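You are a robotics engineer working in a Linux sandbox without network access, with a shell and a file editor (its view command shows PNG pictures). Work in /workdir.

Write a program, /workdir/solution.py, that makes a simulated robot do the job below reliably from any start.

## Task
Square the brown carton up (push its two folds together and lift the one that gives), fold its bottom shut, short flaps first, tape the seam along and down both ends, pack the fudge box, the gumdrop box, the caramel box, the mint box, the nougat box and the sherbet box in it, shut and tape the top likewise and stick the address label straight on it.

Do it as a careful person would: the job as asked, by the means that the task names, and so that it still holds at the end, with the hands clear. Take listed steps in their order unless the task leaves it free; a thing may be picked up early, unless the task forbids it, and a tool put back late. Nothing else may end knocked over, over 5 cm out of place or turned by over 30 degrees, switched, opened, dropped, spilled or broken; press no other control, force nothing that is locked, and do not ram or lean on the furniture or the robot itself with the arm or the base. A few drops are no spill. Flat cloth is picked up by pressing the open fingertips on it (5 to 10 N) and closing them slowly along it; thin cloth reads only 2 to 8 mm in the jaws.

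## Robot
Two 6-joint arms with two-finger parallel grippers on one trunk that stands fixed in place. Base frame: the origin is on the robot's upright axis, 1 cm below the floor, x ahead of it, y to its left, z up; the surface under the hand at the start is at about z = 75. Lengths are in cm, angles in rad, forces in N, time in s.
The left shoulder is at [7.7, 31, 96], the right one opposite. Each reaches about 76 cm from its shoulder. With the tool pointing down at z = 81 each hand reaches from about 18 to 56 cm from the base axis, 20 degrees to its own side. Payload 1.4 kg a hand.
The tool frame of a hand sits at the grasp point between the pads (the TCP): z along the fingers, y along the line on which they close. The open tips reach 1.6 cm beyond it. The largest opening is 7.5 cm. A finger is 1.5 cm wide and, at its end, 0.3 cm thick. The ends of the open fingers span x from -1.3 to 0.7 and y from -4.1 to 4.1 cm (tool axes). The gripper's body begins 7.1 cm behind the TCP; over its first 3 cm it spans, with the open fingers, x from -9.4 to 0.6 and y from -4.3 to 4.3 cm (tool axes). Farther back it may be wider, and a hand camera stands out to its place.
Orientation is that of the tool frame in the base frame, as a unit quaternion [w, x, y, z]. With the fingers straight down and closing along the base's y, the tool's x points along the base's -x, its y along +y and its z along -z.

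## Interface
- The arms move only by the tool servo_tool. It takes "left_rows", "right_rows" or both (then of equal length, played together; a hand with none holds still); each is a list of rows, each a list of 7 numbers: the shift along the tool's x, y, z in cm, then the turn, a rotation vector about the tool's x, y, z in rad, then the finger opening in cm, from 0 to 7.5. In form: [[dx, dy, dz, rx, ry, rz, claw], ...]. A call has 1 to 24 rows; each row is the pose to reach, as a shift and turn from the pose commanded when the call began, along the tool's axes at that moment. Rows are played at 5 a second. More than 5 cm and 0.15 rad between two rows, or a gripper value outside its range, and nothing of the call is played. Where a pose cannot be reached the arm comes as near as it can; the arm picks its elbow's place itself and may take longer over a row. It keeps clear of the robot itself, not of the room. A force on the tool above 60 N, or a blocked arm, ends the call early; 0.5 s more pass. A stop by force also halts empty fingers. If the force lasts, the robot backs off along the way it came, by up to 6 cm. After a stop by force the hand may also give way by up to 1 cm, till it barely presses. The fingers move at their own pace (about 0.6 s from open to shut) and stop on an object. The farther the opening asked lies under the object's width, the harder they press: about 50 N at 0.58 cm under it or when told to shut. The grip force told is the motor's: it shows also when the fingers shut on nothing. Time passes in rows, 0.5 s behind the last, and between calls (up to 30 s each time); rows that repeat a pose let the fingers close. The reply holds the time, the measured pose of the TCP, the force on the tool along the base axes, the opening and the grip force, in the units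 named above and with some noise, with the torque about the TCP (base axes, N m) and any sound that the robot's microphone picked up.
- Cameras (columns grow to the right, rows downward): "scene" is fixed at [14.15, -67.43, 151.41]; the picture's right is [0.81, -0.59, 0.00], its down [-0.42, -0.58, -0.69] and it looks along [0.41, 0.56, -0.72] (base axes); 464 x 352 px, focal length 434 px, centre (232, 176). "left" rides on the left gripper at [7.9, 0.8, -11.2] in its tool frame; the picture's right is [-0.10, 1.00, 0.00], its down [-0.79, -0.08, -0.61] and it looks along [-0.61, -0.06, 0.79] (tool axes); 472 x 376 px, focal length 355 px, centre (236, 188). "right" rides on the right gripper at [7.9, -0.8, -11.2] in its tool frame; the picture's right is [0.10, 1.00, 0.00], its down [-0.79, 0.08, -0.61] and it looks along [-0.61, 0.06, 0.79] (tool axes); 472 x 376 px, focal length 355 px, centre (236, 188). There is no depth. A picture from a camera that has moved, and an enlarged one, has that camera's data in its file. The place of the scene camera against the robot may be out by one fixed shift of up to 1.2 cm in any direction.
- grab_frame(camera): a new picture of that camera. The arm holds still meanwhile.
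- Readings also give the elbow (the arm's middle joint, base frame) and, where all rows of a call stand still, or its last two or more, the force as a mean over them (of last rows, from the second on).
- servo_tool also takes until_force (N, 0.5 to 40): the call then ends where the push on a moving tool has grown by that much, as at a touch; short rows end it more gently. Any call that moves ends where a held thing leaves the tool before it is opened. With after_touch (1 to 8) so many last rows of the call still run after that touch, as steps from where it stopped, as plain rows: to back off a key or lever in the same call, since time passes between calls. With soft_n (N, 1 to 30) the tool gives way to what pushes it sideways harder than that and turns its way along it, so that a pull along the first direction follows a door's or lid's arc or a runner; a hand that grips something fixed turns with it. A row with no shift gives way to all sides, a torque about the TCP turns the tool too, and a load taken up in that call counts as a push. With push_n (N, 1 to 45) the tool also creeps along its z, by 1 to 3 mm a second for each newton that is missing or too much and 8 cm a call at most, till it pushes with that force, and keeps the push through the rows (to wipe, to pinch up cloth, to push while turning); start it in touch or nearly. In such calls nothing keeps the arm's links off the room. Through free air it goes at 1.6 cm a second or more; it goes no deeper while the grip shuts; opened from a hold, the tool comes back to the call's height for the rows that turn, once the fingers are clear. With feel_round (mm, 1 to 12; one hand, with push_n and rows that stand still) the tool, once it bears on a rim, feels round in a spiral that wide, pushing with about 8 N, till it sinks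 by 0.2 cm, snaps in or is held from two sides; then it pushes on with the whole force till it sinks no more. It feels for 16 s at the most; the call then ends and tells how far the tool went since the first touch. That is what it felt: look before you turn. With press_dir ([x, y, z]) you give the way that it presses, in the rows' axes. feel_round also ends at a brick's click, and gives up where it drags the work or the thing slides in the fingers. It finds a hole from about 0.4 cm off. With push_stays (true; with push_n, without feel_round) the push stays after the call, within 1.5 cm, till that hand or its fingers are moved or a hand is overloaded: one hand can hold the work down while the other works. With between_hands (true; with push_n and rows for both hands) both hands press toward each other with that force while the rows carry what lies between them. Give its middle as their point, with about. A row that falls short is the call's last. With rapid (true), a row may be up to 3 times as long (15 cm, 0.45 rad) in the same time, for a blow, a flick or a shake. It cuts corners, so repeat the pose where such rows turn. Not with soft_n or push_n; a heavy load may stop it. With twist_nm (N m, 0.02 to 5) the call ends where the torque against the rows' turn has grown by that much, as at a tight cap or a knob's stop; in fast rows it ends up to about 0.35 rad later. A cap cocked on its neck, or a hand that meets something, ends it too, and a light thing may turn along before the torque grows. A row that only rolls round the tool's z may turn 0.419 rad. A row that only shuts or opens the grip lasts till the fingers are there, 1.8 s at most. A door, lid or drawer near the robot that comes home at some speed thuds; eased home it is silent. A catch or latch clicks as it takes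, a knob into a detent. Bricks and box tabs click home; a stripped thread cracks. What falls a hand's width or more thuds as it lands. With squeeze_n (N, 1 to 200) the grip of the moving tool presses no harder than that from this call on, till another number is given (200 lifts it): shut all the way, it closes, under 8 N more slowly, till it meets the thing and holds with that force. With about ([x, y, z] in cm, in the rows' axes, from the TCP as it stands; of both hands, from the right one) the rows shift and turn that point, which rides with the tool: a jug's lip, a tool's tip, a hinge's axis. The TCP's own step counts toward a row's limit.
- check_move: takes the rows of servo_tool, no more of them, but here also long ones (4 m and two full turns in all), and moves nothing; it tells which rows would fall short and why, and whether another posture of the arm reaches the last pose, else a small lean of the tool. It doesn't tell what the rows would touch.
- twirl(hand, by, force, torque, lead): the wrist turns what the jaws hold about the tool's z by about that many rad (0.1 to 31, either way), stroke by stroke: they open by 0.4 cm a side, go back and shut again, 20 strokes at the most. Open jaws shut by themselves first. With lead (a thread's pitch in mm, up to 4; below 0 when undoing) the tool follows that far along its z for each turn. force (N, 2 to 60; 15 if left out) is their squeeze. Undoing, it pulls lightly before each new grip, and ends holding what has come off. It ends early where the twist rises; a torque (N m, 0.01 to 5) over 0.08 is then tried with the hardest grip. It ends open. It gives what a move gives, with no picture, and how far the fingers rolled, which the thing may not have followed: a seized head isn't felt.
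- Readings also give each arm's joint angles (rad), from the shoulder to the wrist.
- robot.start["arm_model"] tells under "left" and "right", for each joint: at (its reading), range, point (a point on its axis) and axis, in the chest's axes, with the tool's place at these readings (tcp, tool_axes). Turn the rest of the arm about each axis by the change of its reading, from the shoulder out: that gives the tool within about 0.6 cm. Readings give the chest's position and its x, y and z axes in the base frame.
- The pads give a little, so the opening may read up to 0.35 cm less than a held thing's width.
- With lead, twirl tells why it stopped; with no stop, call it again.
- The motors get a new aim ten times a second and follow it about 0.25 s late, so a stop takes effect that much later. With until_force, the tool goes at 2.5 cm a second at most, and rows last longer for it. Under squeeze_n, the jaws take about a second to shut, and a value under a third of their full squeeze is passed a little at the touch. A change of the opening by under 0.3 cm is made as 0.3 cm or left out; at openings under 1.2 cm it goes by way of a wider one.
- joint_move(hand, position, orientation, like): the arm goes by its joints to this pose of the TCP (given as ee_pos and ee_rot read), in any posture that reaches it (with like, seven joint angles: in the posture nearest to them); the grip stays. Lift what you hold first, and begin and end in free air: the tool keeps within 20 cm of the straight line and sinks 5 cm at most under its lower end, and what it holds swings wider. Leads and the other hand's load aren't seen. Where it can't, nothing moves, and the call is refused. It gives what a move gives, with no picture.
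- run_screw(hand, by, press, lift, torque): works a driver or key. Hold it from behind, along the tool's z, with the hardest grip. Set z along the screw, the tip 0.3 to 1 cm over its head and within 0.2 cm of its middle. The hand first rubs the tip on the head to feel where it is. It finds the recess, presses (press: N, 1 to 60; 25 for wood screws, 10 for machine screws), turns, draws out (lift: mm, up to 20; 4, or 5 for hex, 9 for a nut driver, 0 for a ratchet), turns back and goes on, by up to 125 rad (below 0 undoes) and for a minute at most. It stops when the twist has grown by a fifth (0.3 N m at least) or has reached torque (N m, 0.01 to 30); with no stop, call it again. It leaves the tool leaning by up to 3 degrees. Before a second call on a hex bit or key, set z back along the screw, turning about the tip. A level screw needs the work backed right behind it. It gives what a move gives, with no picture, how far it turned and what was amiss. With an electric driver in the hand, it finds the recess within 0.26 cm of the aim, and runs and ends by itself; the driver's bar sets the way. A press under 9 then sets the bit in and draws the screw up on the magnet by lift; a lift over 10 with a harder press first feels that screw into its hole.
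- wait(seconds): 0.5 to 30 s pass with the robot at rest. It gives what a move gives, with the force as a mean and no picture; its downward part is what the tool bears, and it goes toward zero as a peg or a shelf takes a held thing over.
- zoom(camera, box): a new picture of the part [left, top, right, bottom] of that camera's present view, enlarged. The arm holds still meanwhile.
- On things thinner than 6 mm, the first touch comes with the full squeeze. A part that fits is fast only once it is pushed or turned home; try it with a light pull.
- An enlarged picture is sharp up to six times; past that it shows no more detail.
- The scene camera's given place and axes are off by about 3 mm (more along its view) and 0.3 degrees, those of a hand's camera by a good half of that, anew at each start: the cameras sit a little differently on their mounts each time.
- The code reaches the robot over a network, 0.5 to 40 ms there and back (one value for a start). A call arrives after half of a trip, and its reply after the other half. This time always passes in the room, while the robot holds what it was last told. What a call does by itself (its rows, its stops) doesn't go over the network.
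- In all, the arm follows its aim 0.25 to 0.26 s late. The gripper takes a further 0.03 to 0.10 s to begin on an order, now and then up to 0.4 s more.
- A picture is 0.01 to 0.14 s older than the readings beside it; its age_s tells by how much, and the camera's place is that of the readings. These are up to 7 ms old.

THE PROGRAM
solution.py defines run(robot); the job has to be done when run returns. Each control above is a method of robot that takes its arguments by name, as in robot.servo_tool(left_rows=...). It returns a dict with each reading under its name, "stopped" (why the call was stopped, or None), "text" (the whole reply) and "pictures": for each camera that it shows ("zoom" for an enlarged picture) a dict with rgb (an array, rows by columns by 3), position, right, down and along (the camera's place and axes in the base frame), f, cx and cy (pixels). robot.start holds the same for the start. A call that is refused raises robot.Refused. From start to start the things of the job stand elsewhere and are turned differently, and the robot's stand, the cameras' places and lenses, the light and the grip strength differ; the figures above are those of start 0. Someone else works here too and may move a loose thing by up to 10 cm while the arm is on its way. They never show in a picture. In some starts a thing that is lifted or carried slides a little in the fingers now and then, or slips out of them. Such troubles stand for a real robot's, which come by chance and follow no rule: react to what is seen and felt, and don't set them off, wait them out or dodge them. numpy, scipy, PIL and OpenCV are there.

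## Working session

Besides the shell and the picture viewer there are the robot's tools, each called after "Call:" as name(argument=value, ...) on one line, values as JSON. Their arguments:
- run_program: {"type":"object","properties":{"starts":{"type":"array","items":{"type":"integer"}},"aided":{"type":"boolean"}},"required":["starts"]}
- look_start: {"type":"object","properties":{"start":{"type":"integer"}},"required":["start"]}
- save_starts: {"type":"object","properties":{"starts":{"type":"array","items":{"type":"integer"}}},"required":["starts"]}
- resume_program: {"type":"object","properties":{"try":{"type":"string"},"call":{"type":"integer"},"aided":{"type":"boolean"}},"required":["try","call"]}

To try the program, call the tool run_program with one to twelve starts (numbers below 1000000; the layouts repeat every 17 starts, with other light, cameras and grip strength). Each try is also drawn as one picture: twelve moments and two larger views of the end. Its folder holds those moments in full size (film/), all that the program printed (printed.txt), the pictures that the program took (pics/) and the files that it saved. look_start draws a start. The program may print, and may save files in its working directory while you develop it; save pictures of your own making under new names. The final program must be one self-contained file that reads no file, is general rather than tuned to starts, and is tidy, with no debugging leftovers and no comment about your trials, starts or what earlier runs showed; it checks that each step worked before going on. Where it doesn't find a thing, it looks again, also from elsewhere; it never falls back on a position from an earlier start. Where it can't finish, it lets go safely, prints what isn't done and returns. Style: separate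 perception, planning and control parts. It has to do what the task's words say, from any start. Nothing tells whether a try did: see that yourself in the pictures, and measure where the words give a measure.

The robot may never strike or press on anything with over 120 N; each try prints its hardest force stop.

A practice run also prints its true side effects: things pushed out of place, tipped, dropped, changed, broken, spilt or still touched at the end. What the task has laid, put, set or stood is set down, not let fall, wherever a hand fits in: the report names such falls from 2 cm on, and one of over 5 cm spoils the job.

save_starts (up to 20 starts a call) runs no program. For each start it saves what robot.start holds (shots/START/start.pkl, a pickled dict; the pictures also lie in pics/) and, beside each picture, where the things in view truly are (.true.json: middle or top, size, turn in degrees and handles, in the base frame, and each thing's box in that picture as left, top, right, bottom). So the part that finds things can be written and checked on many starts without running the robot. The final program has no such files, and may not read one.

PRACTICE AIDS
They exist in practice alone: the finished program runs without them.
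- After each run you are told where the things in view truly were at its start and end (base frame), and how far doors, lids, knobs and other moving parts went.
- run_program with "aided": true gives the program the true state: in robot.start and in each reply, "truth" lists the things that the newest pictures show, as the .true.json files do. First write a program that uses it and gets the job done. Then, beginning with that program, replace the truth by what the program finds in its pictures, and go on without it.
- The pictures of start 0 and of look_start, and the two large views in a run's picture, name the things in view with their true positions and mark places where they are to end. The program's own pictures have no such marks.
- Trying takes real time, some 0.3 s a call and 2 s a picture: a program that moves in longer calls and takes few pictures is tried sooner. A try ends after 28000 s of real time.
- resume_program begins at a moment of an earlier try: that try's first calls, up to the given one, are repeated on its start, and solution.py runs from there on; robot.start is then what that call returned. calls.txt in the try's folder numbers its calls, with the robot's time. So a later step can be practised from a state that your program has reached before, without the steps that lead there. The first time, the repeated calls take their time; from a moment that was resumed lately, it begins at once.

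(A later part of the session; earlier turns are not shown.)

```bash
cd /workdir; cat exp/e2.py exp/e3.py exp/e9.py exp/e10.py exp/e11.py exp/e12.py
```

```text
def run(robot):
    g=Rig(robot)
    t=g.truth['brown carton']; zt=t['foot_top_z'][0]; a=D(t['yaw']); ex=np.array([np.cos(a),np.sin(a),0]); ef=np.cross(UP,ex)
    c=np.array([*t['centre'][:2],zt]); A=c-12*ex; H=c+12*ex; yaw=a+np.pi/2
    def tip(p,lean,pitch=D(15)):  # lean>0: tip points toward +ex
        R=rot(ef,-lean)@down(yaw,pitch); return pose(p,R)@pose([0.3,0,-1.6])
    g.move(gl=0,gr=0)
    g.jm('left',tip(A-2*ex+6*UP,D(10))); g.jm('right',tip(H+19.5*ex+6*UP,D(15)))
    g.move(left=tip(A-2*ex-.8*UP,D(10)),right=tip(H+19.5*ex-.5*UP,D(15)),step=1.5)
    def st(th,F,leanA=10,leanB=15,low=0.5,Fz=0):
        B=H+(17*np.cos(D(th))+.6)*ex+(17*np.sin(D(th))-low)*UP; d=unit(B-A)
        g.move(left=press('left',tip(A-.3*ex-.6*UP,D(leanA)),F*d[0]*0+F*ex-2*UP),right=press('right',tip(B,D(leanB)),-F*d-Fz*UP),step=1.5)
        print(th,F,'L',g.meas('left')[:3,3],g.force('left'),'R',g.meas('right')[:3,3],g.force('right'),end=''); g.carton()
        return g.truth['brown carton left wall']['now']
    st(0,4)
    for th,F in [(0,8),(8,8),(15,10),(15,13),(15,16),(15,19),(15,22),(15,25)]:
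        if st(th,F)>5: break
    st(25,6)
    g.mark('m1'); g.look(c+8*ex+5*UP,60)
    for th in range(40,91,10): st(th,3,max(10,th-40)*.8,15+(th-20)*.1,low=1+(th-20)/35)
    g.look(c+8*ex+5*UP,60)
    g.mark('m2')
    g.move(left=shifted(g.cmd['left'],[0,6,6])); g.jm('left',pose([30,35,98],down())); g.carton('left off')
    for th in range(100,171,10):
        B=H+(17*np.cos(D(th))+.6)*ex+(17*np.sin(D(th))-2)*UP
        g.move(right=tip(B,D(22)),step=1.5); g.show('right',th); g.carton()
    g.look(c+8*ex+5*UP,60)
    g.dump()
def run(robot):
    g=Rig(robot,'/workdir/runs/010_start13/m2.pkl')
    zt=73.1; a=D(-96); ex=np.array([np.cos(a),np.sin(a),0]); ef=np.cross(UP,ex)
    c=np.array([40.5,-4.,zt]); A=c-12*ex; H=c+12*ex; yaw=a+np.pi/2
    def tip(p,lean,pitch=D(15)):  # lean>0: tip points toward +ex
        R=rot(ef,-lean)@down(yaw,pitch); return pose(p,R)@pose([0.3,0,-1.6])
    g.move(left=shifted(g.cmd['left'],[0,6,6])); g.jm('left',pose([30,35,98],down())); g.pic('scene')
    B=lambda th,up=0:tip(H+(17*np.cos(D(th))+.6)*ex+(17*np.sin(D(th))-2+up)*UP,D(22))
    top=lambda th,up=0:tip(H+(17*np.cos(D(th))-2.5)*ex+(17*np.sin(D(th))+.6+up)*UP,D(10))
    g.move(right=[B(t) for t in range(100,141,10)],step=1.5)
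    for w in (5,25,0.5):
        g.call('wait',seconds=w); g.carton('135')
        g.move(right=[B(t,1) for t in range(130,89,-10)]+[B(80,4)],step=1.5)
        g.call('wait',seconds=2); g.carton(f'free after {w}')
        if w==.5: break
        th=g.truth['brown carton right wall']['now']
        g.move(right=[top(th,4),top(th,-1)],step=1.5)
        g.move(right=[top(t,-1) for t in np.linspace(th,137,8)],step=1.5)
    g.mark('m3')
    # flap: back bottom flap
    th=D(g.truth['brown carton right wall']['now']); c=np.array(g.truth['brown carton']['centre']); K=c+17*np.cos(th)*ex+(17*np.sin(th)+.15)*UP-5.05*ef
    g.jm('left',tip(K+5*ef-5*ex+4*UP,0,D(25))); g.move(left=tip(K+5*ef-5*ex-.8*UP,0,D(25)),step=1); g.show('left'); g.carton()
    F=lambda b,r=5.5:tip(K+4*ex+r*(-np.cos(D(b))*ef-np.sin(D(b))*UP)+.5*(np.cos(D(b))*UP-np.sin(D(b))*ef),D(-10),D(min(60,b*.5)))
    g.move(right=F(-40),step=2)
    for mx in (45,90,135):
        g.move(right=[F(b) for b in range(-10,mx+1,15)]+[F(mx)],step=1.5); g.show('right',mx); g.carton(); g.look(c+8*UP,50)
        g.move(right=[F(b) for b in range(mx,-31,-15)],step=1.5); g.call('wait',seconds=1); g.carton('released')
    g.dump()
def run(robot):
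    g=Rig(robot,'/workdir/runs/013_start13/m1.pkl')
    zt=73.1; a=D(-96); ex=np.array([np.cos(a),np.sin(a),0]); ef=np.cross(UP,ex); c=np.array([40.5,-3.5,zt])
    def T(f,z,b,h,s,psi,sg,r=6,dn=0):
        u=-ef*np.cos(D(b))+UP*np.sin(D(b)); n=ef*np.sin(D(b))+UP*np.cos(D(b))
        return pose(c+f*ef+z*UP+s*ex+r*u+dn*n,frame(-u*np.cos(D(psi))+ex*np.sin(D(psi)),y=sg*n))
    arc=lambda ph,dz=0:(-8.65-25.4*np.sin(D(47-ph)),25.4*np.cos(D(47-ph))+dz)
    way=[(-5.05,17.5,45),(-6,22,50),(*arc(33,1),60),(*arc(40,-.3),65),(*arc(50,-.3),70),(*arc(60),70),(*arc(75),70),(*arc(90),80),(10,17.5,85)]
    best=max((min(ik(h,T(*w,h,s,psi,sg))[1] for w in way+[(-8.5,13,45)]),h,s,psi,sg) for h in SIDES for s in (-4,0,4) for psi in range(-50,51,10) for sg in (1,-1))
    print(best); h=best[1]; P=best[1:]
    g.move(right=shifted(g.cmd['right'],[0,0,5]))
    mv=lambda T,**k:g.move(**{h:T},**k)
    low=shifted(T(-5.05,17.5,45,*P),-3.4*UP-1.3*ef)
    goto(g,h,shifted(low,-4*ef),things(g)+[(pose(c+8.85*UP,frame(ef,x=ex)),TUBE)],zt); mv(low); g.pic('scene')
    mv(T(-5.05,17.5,45,*P,dn=2.5),step=1)
    g.move(**{h:T(-5.05,17.5,45,*P),'g'+h[0]:2},step=.7); g.move(**{'g'+h[0]:0}); kshow(g,'shut')
    for w in way[1:]:
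        mv(T(*w,*P),step=.8)
        if w in way[2::3]: kshow(g,np.round(w))
    g.move(**{'g'+h[0]:4}); mv(T(*way[-1],*P,r=11.5)); g.pic('scene'); K=kshow(g,'free')
    g.mark('m1'); g.move(gl=0,gr=0)
    c,ex,ef=work(K,zt); H=18.75; box=things(g)+[(K,TUBE)]
    P=lambda h,b,r=6.5: c+SG[h]*(12.2-r*np.sin(D(b))+.15*np.cos(D(b)))*ex+(H-.35+r*np.cos(D(b))+.15*np.sin(D(b)))*UP
    R={h:aim(h,[P(h,b) for b in(-25,60,125)],-SG[h]*ex*np.cos(D(50))-UP*np.sin(D(50))+.15*ef,SG[h]*ex) for h in SIDES}
    for h in SIDES[::-1]: goto(g,h,attip(P(h,-25),R[h]),box,zt)
    for b in (0,15,35,60,90,110,125):
        g.move(**{h:attip(P(h,b),R[h]) for h in SIDES},step=1); kshow(g,b)
    g.look(c+20*UP,60); g.call('wait',seconds=4); kshow(g,'4s')
    g.move(**{h:[attip(P(h,b),R[h]) for b in (90,60,30,0)] for h in SIDES},step=1.5); g.look(c+20*UP,60); kshow(g,'rest')
    g.mark('m2'); g.dump()
def run(robot):
    g=Rig(robot,'/workdir/runs/024_start13/m1.pkl'); zt=73.1
    g.pic('scene'); K=kshow(g); g.move(gl=4,gr=4)
    c,ex,ef=work(K,zt); H=18.75; box=things(g)+[(K,TUBE+[1,0,0])]
    for h,psi,sg in (('right',-45,1),('left',45,-1)):
        F=lambda b,r=6.8:flappose(c+SG[h]*12.2*ex+18.4*UP,-SG[h]*ex,D(b),r,0,D(psi),sg)
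        mv=lambda T,**k:g.move(**{h:T},**k)
        goto(g,h,F(0)@pose([0,0,-6]),box,zt); mv(F(0)); g.move(**{'g'+h[0]:0}); kshow(g,'shut')
        for b in (10,25,45): mv(F(b),step=1,turn=.06); kshow(g,b); g.show(h)
        g.call('wait',seconds=3); kshow(g,'3s'); g.look(c+20*UP,60)
        g.move(**{'g'+h[0]:5}); kshow(g,'open'); mv([F(35)@pose([0,0,-5])]); kshow(g,'off')
        goto(g,h,pose(c+SG[h]*28*ex+24*UP,down(0,D(30))),box,zt); g.look(c+20*UP,60); K=kshow(g,'rest'); c,ex,ef=work(K,zt)
    g.mark('m2'); g.dump()
def run(robot):
    g=Rig(robot,'/workdir/runs/026_start13/m2.pkl'); zt=73.1
    g.pic('scene'); K=kshow(g); g.move(gl=0,gr=0)
    c,ex,ef=work(K,zt); H=18.75; box=things(g)+[(K,TUBE+[1,0,0])]
    P=lambda h,b,r=6.5: c+SG[h]*(12.2-r*np.sin(D(b))+.15*np.cos(D(b)))*ex+(H-.35+r*np.cos(D(b))+.15*np.sin(D(b)))*UP
    def T(h,b,el=50): return attip(P(h,b),frame(-SG[h]*ex*np.cos(D(el))-UP*np.sin(D(el)),x=SG[h]*ex))
    for h in SIDES[::-1]: goto(g,h,T(h,0),box,zt)
    for b in (30,45,60,90,110,125):
        g.move(**{h:T(h,b,50+max(0,b-60)*.25) for h in SIDES},step=1); K=kshow(g,b)
        if abs(g.truth['brown carton right wall']['now']-90)>20: break
    g.look(c+20*UP,60); g.call('wait',seconds=5); kshow(g,'5s'); g.show('left'); g.show('right')
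    g.move(**{h:[T(h,b,60) for b in (90,60,45)] for h in SIDES},step=1.5); g.look(c+20*UP,60); kshow(g,'rest')
    g.call('wait',seconds=10); kshow(g,'10s')
    g.mark('m3'); g.dump()
def run(robot):
    g=Rig(robot,'/workdir/runs/027_start13/m3.pkl'); zt=73.1; H=18.75
    K=g.mem['K']; c,ex,ef=work(K,zt); env=things(g)
    park={'left':pose([30,25,99],down(0,D(30))),'right':pose([30,-35,99],down(0,D(30)))}
    g.move(**{h:shifted(g.cmd[h],5*UP+3*SG[h]*ex) for h in SIDES},gl=4)
    box=env+kboxes(c,ex,ef,H,L=64,R=64,N=0,F=0); goto(g,'right',park['right'],box,zt)
    c2=np.array([38,-8,zt]); ex2=rz(D(-63))[:,0]; ef2=np.cross(UP,ex2)
    F=lambda c,ex,ef,sg:flappose(c-8.65*ef+H*UP,ef,0,7,6,D(-50),sg)
    sg=max((1,-1),key=lambda s:ik('left',F(c,ex,ef,s))[1])
    goto(g,'left',F(c,ex,ef,sg)@pose([0,0,-6]),box,zt); g.move(left=F(c,ex,ef,sg)); g.move(gl=0)
    g.move(left=shifted(F(c2,ex2,ef2,sg),.3*UP),step=1,turn=.06); g.move(gl=4); g.move(left=g.cmd['left']@pose([0,0,-6]))
    g.pic('scene'); c,ex,ef=work(kshow(g,'moved'),zt)
    bs=[45,70,90,110,130,150]; path={}
    for h,n in (('left','L'),('right','R')):
        C=[onflap(c,ex,ef,H,n,b,6.5) for b in bs]
        path[h]=poke(h,[p for p,_ in C],[kboxes(c,ex,ef,H,L=b,R=b,N=0,F=0)[1:]+[(pose(c+25*UP-SG[h]*10*ex,np.c_[ex,ef,UP]),np.array([10.5,40,40])),(pose(c+SG[h]*12.2*ex+9.2*UP,np.c_[ex,ef,UP]),np.array([.15,8.6,9.2]))] for b in bs],zt)
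        path[h]=[pushed(h,T,m*(0 if b<60 else 3)) for T,(_,m),b in zip(path[h],C,bs)]
        goto(g,h,path[h][0],env+kboxes(c,ex,ef,H,L=64,R=64,N=0,F=0),zt)
    g.move(**{h:path[h][1:4] for h in SIDES},step=1); kshow(g,110)
    for i in (4,5): g.move(**{h:path[h][i] for h in SIDES},step=1); kshow(g,bs[i])
    g.look(c+20*UP,60); g.call('wait',seconds=5); kshow(g,'5s')
    g.move(**{h:path[h][-2::-1] for h in SIDES},step=1.5); g.pic('scene'); c,ex,ef=work(kshow(g,'rest'),zt)
    g.mark('m1')
    bs=[-15,20,45,70,92]
    for h,n in (('left','F'),('right','N')):
        C=[onflap(c,ex,ef,H,n,b,7,-3 if b<50 else SG[h]*3-3*(b<80)*(1+SG[h])/2) for b in bs]
        path[h]=poke(h,[p for p,_ in C],[kboxes(c,ex,ef,H,N=b,F=b) for b in bs],zt)
        path[h]=[pushed(h,T,m*f) for T,(_,m),f in zip(path[h],C,(0,2,3,4,6))]
    for h in SIDES[::-1]: goto(g,h,path[h][0],env+kboxes(c,ex,ef,H,L=80,R=80,N=0,F=0),zt)
    for i in range(1,5): g.move(**{h:path[h][i] for h in SIDES},step=1); kshow(g,bs[i])
    g.look(c+20*UP,60); g.call('wait',seconds=8); kshow(g,'8s')
    g.move(**{h:[path[h][3],path[h][2],shifted(path[h][2],4*UP)] for h in SIDES},step=1.5); g.look(c+20*UP,60); kshow(g,'rest')
    g.mark('m2'); g.dump()
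```

```bash
cd /workdir; cat exp/e14.py exp/tape.py exp/e15.py exp/e16.py exp/e21.py; cat dry2.py mont.py
```

```text
def run(robot):
    g=Rig(robot,'/workdir/runs/028_start13/m1.pkl'); zt=73.1; H=18.75
    c,ex,ef=work(g.mem['K'],zt); k=(c,ex,ef,H); box=env(g)+kboxes(*k,N=0,F=0)
    g.move(**{h:shifted(g.cmd[h],5*UP+2*SG[h]*ex) for h in SIDES},gl=4)
    goto(g,'right',pose([30,-35,99],down(0,D(30))),box,zt)
    for n,psi,s,sg in (('N',55,-9,1),('F',45,-7,-1)):
        F=lambda b:pinchpose(*k,n,b,7.6,s,psi,sg)
        goto(g,'left',F(0)@pose([0,0,-5]),box,zt); g.move(left=F(0)); g.move(gl=0); g.pic('scene'); kshow(g,'pinch')
        for b in (6,12,20,35,52): g.move(left=F(b),step=1,turn=.08); kshow(g,b); g.show('left')
        g.call('wait',seconds=3); g.move(left=F(28),step=1); g.move(gl=4); g.move(left=F(28)@pose([0,0,-5]))
        g.pic('scene'); c,ex,ef=work(kshow(g,'off'),zt); k=(c,ex,ef,H); box=env(g)+kboxes(*k,N=28,F=28*(n=='F'))
    g.move(gl=0); g.mark('m1')
    bs=[10,35,55,72,90]; path={}
    for h,n in (('left','F'),('right','N')):
        C=[onflap(*k,n,b,6.8,SG[h]*max(0,b-55)/12) for b in bs]
        path[h]=poke(h,[p for p,_ in C],[kboxes(*k,N=max(b,28),F=max(b,28)) for b in bs],zt)
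        path[h]=[pushed(h,T,m*f) for T,(_,m),f in zip(path[h],C,(0,1,4,5,7))]
    for h in SIDES[::-1]: goto(g,h,path[h][0],box,zt)
    for i in range(1,5): g.move(**{h:path[h][i] for h in SIDES},step=1); kshow(g,bs[i])
    g.call('wait',seconds=6)
    g.move(**{h:[path[h][3],path[h][2],path[h][1]] for h in SIDES},step=1.5); g.pic('scene'); c,ex,ef=work(kshow(g,'rest'),zt); k=(c,ex,ef,H); box=env(g)+kboxes(*k,N=50,F=50)
    goto(g,'right',pose([30,-35,99],down(0,D(30))),box,zt)
    hold=attip(c+(H+.35)*UP-7*ex,frame(ex*np.sin(D(30))-UP*np.cos(D(30)),y=ef))
    g.move(left=shifted(g.cmd['left'],4*UP),gl=7.5); goto(g,'left',shifted(hold,7*UP),box,zt)
    g.move(left=[shifted(hold,4*UP),pushed('left',shifted(hold,2*UP),-8*UP),pushed('left',hold,-16*UP)],step=1); g.show('left'); g.look(c+20*UP,50); kshow(g,'hold')
    g.mark('m2')
    box=kboxes(*k); G=fetchgun(g,box,zt); g.mem['G']=G; g.mem['hold']=hold
    g.pic('scene'); c,ex,ef=work(kshow(g),zt)
    goto(g,'right',guncmd(gunpose(c+18*ex+15*UP,-ex,D(-100)),G),box+env(g,False),zt,gunload(G),step=3); g.look(c+12*ex+20*UP,50); gunshow(g)
    g.mark('m3'); g.dump()
class Taper:
    def __init__(s,g,zt,H,k=None):
        s.g=g; s.H=H; s.G=g.mem['G']; s.c,s.ex,s.ef=k or g.mem.get('k') or work(g.mem['K'],zt); g.mem['k']=(s.c,s.ex,s.ef); s.seen=set(g.truth)
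    def rep(s,tag):
        g=s.g; W=g.meas('right')@inv(s.G); A=np.c_[s.ex,s.ef,UP].T; P=A@(app(W,ROLLER)-s.c)-[0,0,s.H]; R=W[:3,:3]; K=ktruth(g); f=lambda n:g.truth['brown carton '+n]['now']
        e='bottom' if s.H>15 else 'top'
        print(tag,P.round(1),'t%.0f g%.0f'%(np.degrees(R[2,2]),np.degrees(np.arctan2(R[2,0],R[2,1]))),'F',(A@g.force('right')).round(0),'K',(A@(K[:3,3]-s.c)).round(1),'%.0f %.0f'%(f(f'front {e} flap'),f(f'back {e} flap')),g.extra(),[t for n,t in g.fresh.items() if n not in s.seen and 'carton' not in n] or ''); s.seen.update(g.fresh)
    def T(s,x,z,gam,Fx=0,Fz=0): return guncmd(gunpose(s.c+x*s.ex+(s.H+z)*UP,-s.ex,D(gam)),s.G,Fx*s.ex+Fz*UP)
    def go(s,*ways,step=1):
        s.g.move(right=[s.T(*w) for w in ways],step=step,turn=.08); s.rep(ways[-1])
    def look(s,x,z,size=30): s.g.look(s.c+x*s.ex+(s.H+z)*UP,size)
    def at(s): return np.c_[s.ex,s.ef,UP].T@(app(s.g.meas('right')@inv(s.G),ROLLER)-s.c)-[0,0,s.H]
def run(robot):
    g=Rig(robot,'/workdir/runs/030_start13/m3.pkl'); zt=73.1; H=18.75; t=Taper(g,zt,H); go=t.go; c=t.c
    go((16,-6,-105),(13.6,-6,-105),(13.6,-6,-105,-5),(13.6,-4,-105,-5,1),(13.6,-.5,-105,-5,1))
    for z in np.arange(-.1,3,.4):
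        g.move(right=t.T(13.6,z,-105,-5,1))
        if t.at()[0]<11.5: break
    t.rep(round(z,1)); s=t.at()[0]
    go((s,1.5,-100,0,-9),(s-1.5,1.5,-95,-1,-9)); s=t.at()[0]
    hold=g.mem['hold']; g.move(left=[hold,shifted(hold,5*UP)],step=1.5); t.rep('holder off')
    goto(g,'left',pose([25,32,99],down(0,D(20))),kboxes(t.c,t.ex,t.ef,H)+env(g,False),zt)
    for d in (1,2,3):
        go((s,1.5,-90),(s,3,-90),(s-d,3,-90),(s-d,1.5,-90),(s-d,1.5,-90,0,-9),(s-d-1.5,1.5,-90,-1,-9)); s=t.at()[0]
    for F in (3,4.5,6):
        go((s,1.5,-90,0,-F),(s-2,1.5,-90,-.5,-F)); s=t.at()[0]
    go((s,4,-90)); go((s,7,-90));go((s,10,-90)); go((s,14,-90)); t.look(0,-2,36); g.dump()
def run(robot):
    g=Rig(robot,'/workdir/runs/030_start13/m3.pkl'); zt=73.1; H=18.75; t=Taper(g,zt,H); g.n=200
    g.cmd['right']=t.T(-11.6786,14,-90); g.cmd['left']=pose([25,32,99],down(0,D(20))); g.grip={'left':7.5,'right':0}
    G=g.mem['G']; W=pose([32.4,-51.7,zt+2.9],rz(D(75))); box=kboxes(t.c,t.ex,t.ef,H)+env(g,False)
    goto(g,'right',guncmd(shifted(W,12*UP),G),box,zt,gunload(G),step=3); g.move(right=[guncmd(shifted(W,2*UP),G),W@G],step=1); g.move(gr=6); g.move(right=shifted(g.cmd['right'],12*UP))
    g.move(gl=0,gr=0); g.pic('scene'); K=kshow(g); g.mark('m1')
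    c,ex,ef=work(K,zt); box=kboxes(c,ex,ef,H)+env(g)
    P=lambda h,f,z,out=0:c+SG[h]*(12.35+out)*ex+f*ef+z*UP
    wall=[(pose(c+15*UP,np.c_[ex,ef,UP]),np.array([12.35,30,15]))]
    R={}
    for h in SIDES:
        pts=np.array([P(h,f,z) for f,z in ((-5,10.5),(-9,17),(5,13),(-3,4),(5,9))]); C=_c[:30000]
        q,m=vik(h,pts[:,None]-C@TIP,C[None]); k=np.where(m.min(0)>.1)[0]; B,r=vballs(h,q[:,k],0); keep=np.ones(len(r),bool); keep[[23,28]]=False
        d=clearance(B[...,keep,:],r[keep],wall,zt).min(0); sc=np.minimum(m.min(0)[k],.3)*4+np.minimum(d,.4)*4+C[k][:,:,2]@(-SG[h]*ex); i=sc.argmax(); R[h]=C[k[i]]
        print(h,m.min(0)[k[i]],d[i],np.c_[ex,ef,UP].T@R[h])
    g.mem['R']=R
    T=lambda h,f,z,F=0,out=0:pushed(h,attip(P(h,f,z,out),R[h]),-SG[h]*F*ex)
    def mv(*ways,**k): g.move(**{h:[T(h,*w) for w in ways] for h in SIDES},step=1,**k); kshow(g,np.round(ways[-1],1)); print('   ',*[np.round(np.c_[ex,ef,UP].T@(app(g.meas(h),TIP)-c),1) for h in SIDES])
    for h in SIDES: goto(g,h,T(h,-5,10.5,0,3),box,zt)
    mv((-5,10.5,0,0),(-5,10.5,12)); g.look(c+10*UP,60)
    L=17.2; arc=lambda ph,e,L=L,a0=52.4:(e+L*np.sin(D(ph-a0)),L*np.cos(D(ph-a0)),12)
    mv((-7,13,12)); mv((-9,15.5,12)); e=-9+np.sqrt(L*L-15.5**2)-.0
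    for ph in (40,52,65,78,90): mv(arc(ph,e,L-.3))
    g.look(c+10*UP,60); mv((*arc(90,e,L-.3)[:2],0,2)); g.pic('scene'); g.mark('m2'); g.dump()
def run(robot):
    g=Rig(robot,'/workdir/runs/040_start13/m1.pkl'); zt=73.1; H=18.75; c,ex,ef=work(g.mem['K'],zt); k=(c,ex,ef,H); box=env(g)+kboxes(*k,L=64,R=64,N=0,F=0)
    sole=lambda z,be=43:attip(c-6*ex+(-1.7+.2*max(z,0))*ef+(H+z)*UP,rot(ex,D(max(0,z)*1.3))@rz(D(-8))@frame(-ex*np.sin(D(be))-UP*np.cos(D(be)),x=-ex))
    goto(g,'right',sole(8,22),box,zt); g.settle('right',sole(8,22),1); off=g.cmd['right'][:3,3]-sole(8,22)[:3,3]; g.move(right=sole(4,33))
    for z,be in ((1,43),(-.5,43),(-1.5,43)):
        g.move(right=pushed('right',shifted(sole(z,be),off),-5*UP),step=1.5); g.pic('scene'); kshow(g,(z,be)); g.show('right')
    g.look(c+20*UP,50)
    F=lambda b,r=7.4:pinchpose(*k,'F',b,r,-10,65,-1)
    g.move(left=F(0)); g.move(gl=0); g.move(left=[F(b) for b in (12,24,36,50)],step=1,turn=.08); kshow(g,'F50'); assert g.truth['brown carton back bottom flap']['now']>35
    g.move(right=[sole(4,30),sole(9,15)],step=2); kshow(g,'sole off')
    bs=(35,55,72,90); C=[onflap(*k,'F',b,6.3,4) for b in bs]
    R=choose('right',[p for p,_ in C],[kboxes(*k,F=max(b,48),N=0) for b in bs],zt,other=oth(g,'right'),pref=lambda C:-.2*C[:,2,2])
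    P=[pushed('right',attip(p,R),n*f) for (p,n),f in zip(C,(0,1,4,10))]
    goto(g,'right',P[0],env(g)+kboxes(*k,F=48,N=0),zt); g.move(right=P[1],step=1); g.move(gl=4); g.move(left=F(50)@pose([0,0,-5])); kshow(g,'handed')
    g.move(right=P[2:],step=1); g.pic('scene'); c,ex,ef=work(kshow(g,'F down'),zt); k=(c,ex,ef,H); g.look(c+20*UP,50)
    N=lambda b,r=7.4:pinchpose(*k,'N',b,r,-8,50,1); box=env(g)+kboxes(*k,N=0)
    goto(g,'left',N(0)@pose([0,0,-4]),box,zt); g.move(left=N(0)); g.move(gl=0); g.move(left=[N(b) for b in (12,24,36,50)],step=1,turn=.08); kshow(g,'N50'); g.call('wait',seconds=3)
    g.move(left=N(30),step=1); g.move(gl=4); g.move(left=N(30)@pose([0,0,-5])); g.move(gl=0); kshow(g,'N free')
    bs=(12,40,65,90); C=[onflap(*k,'N',b,6.3,-6) for b in bs]
    R=choose('left',[p for p,_ in C],[kboxes(*k,N=max(b,30)) for b in bs],zt,other=oth(g,'left'),pref=lambda C:-.2*C[:,2,2])
    Q=[pushed('left',attip(p,R),n*f) for (p,n),f in zip(C,(0,2,4,8))]
    goto(g,'left',Q[0],env(g)+kboxes(*k,N=30),zt); g.move(left=Q[1:],step=1); kshow(g,'N down'); g.call('wait',seconds=5); g.look(c+20*UP,50)
    g.move(left=Q[2::-1],right=P[2::-1],step=1.5); g.pic('scene'); kshow(g,'rest'); g.mark('m2'); g.dump()
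"""kinematic dry run of a resumed experiment: truth frozen at the mark"""
import sys,pickle,runpy,numpy as np,os
from scipy.spatial.transform import Rotation as Rot
S=pickle.load(open(sys.argv[1],'rb')); st=pickle.load(open('/workdir/shots/13/start.pkl','rb')); st['truth']=list(S['truth'].values())
src=open('/workdir/solution.py').read().replace("; assert g.truth","; 0 and g.truth").replace("assert w[1]>-.06","pass"); m={}; exec(src,m)
def put(r,h,T):
    r[h+'_ee_pos']=T[:3,3].tolist(); x,y,z,w=Rot.from_matrix(T[:3,:3]).as_quat(); r[h+'_ee_rot']=[w,x,y,z]; r[h+'_joint angles']=m['uncanon'](h,m['ik'](h,T)[0])
for h in S['cmd']: put(st,h,S['cmd'][h])
class R:
    start=st
    def __init__(s): s.r=dict(st); s.T=dict(S['cmd'])
    def __getattr__(s,n):
        def f(**k):
            for h in s.T:
                if h+'_rows' in k: a=np.array(k[h+'_rows'][-1]); s.T[h]=s.T[h]@m['pose'](a[:3],Rot.from_rotvec(a[3:6]).as_matrix()); put(s.r,h,s.T[h])
            s.r['pictures']={**st['pictures'],'zoom':st['pictures']['scene']}; return dict(s.r)
        return f
m['kshow']=lambda g,t='':(print('-',t,end=' '),g.mem['K'])[1]; m['Rig'].show=lambda *a:0
os.chdir('/workdir/tmp/dry'); m['run'](R())
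import sys, cv2, numpy as np
def mont(files, out, cols=3, scale=1.0, labels=True):
    ims=[cv2.imread(f) if isinstance(f,str) else f for f in files]
    ims=[cv2.resize(i,None,fx=scale,fy=scale,interpolation=cv2.INTER_CUBIC if scale>1 else cv2.INTER_AREA) for i in ims]
    h=max(i.shape[0] for i in ims); w=max(i.shape[1] for i in ims)
    rows=(len(ims)+cols-1)//cols
    M=np.zeros((rows*h,cols*w,3),np.uint8)
    for k,i in enumerate(ims):
        r,c=divmod(k,cols); M[r*h:r*h+i.shape[0],c*w:c*w+i.shape[1]]=i
        if labels and isinstance(files[k],str):
            t='/'.join(files[k].split('/')[-3:]).replace('pics/','').replace('.png','')
            cv2.putText(M,t[-34:],(c*w+3,r*h+12),0,0.4,(0,0,0),3);cv2.putText(M,t[-34:],(c*w+3,r*h+12),0,0.4,(0,255,255),1)
    cv2.imwrite(out,M)
if __name__=='__main__':
    mont(sys.argv[4:],sys.argv[1],int(sys.argv[2]),float(sys.argv[3]))
```

View /workdir/start0/pics/000_scene.png

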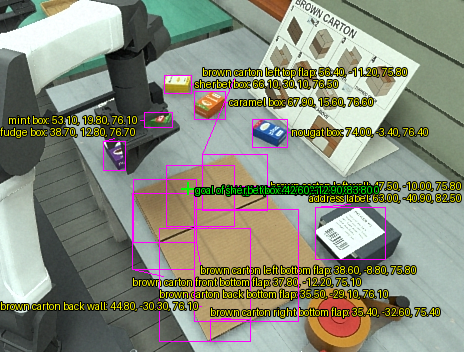

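```bash
cd /workdir; ls shots/0 shots/0/pics; python3 mont.py tmp/m.png 4 1.0 $(for i in 0 1 2 3 4 5 6 7 8 9 10 11 12 13 14 15; do echo shots/$i/pics/000_scene.png; done); cat runs/041_start13/printed.txt | head -50; ls runs/041_start13 runs/039_start5
```

```text
shots/0:
pics
start.pkl

shots/0/pics:
000_left.json
000_left.png
000_left.true.json
000_right.json
000_right.png
000_right.true.json
000_scene.json
000_scene.png
000_scene.true.json
(1, 43) K [ 41.4 -10.5  86.7] yaw -51 roll -180 slant 0 e0.1 bb=3 lb=88 rb=90 
   r lag [-0.   0.4  1.4] [ 1. -1. -0.] F [-1.  1.  3.] M [-0.09  0.01 -0.08] 0.0
(-0.5, 43) K [ 41.4 -10.5  86.7] yaw -51 roll -180 slant 0 e0.1 bb=3 lb=97 rb=99 
   r lag [0.1 0.5 1.8] [ 2. -1. -0.] F [1. 1. 4.] M [-0.18 -0.09 -0.02] 0.0
(-1.5, 43) K [ 41.4 -10.5  86.7] yaw -51 roll -180 slant 0 e0.1 bb=3 lb=103 rb=105 
   r lag [0.1 0.6 2.2] [ 2. -1. -0.] F [-0.  1.  6.] M [-0.17 -0.12 -0.03] 0.0
F50 K [42.9 -9.6 87. ] yaw -44 roll -180 slant 1 e0.3 bb=45 bw=92 fb=-3 lb=103 lw=88 rb=107 rw=88 ['the right forearm leant on something, up to 16 N']
sole off K [ 43.3 -10.8  87.7] yaw -44 roll -178 slant 4 e0.1 bb=48 lb=87 rb=87 ['the right forearm leant on something, up to 14 N']
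 choose r m 0.27 d 0.4 [ 0.3  0.  -1. ]
handed K [ 42.6 -10.3  86.7] yaw -45 roll 180 slant 0 e0.1 bb=53 lb=88 rb=87 
F down K [ 42.4 -10.4  86.7] yaw -45 roll 180 slant 0 e0.1 bb=90 lb=90 rb=90 
N50 K [ 44.2 -12.1  86.7] yaw -32 roll 180 slant 0 e0.3 bb=90 bw=88 fb=24 lb=90 lw=92 rb=90 rw=92 
N free K [ 44.3 -12.4  86.7] yaw -31 roll 180 slant 0 e0.3 bb=90 bw=88 fb=8 lb=90 lw=92 rb=90 rw=92 
 choose l m 0.20 d 0.2 [ 0.6 -0.3 -0.7]
N down K [ 44.4 -12.3  86.7] yaw -31 roll 180 slant 0 e0.3 bb=90 bw=88 fb=8 lb=94 lw=92 rb=90 rw=92 
rest K [ 45.  -11.7  86.9] yaw -35 roll 179 slant 0 e0.2 bb=46 fb=8 lb=88 rb=86 
MARK m2 call 134
runs/039_start5:
calls.txt
film.png
log.pkl
printed.txt
solution.py

runs/041_start13:
calls.txt
film.png
log.pkl
m2.pkl
printed.txt
solution.py
```

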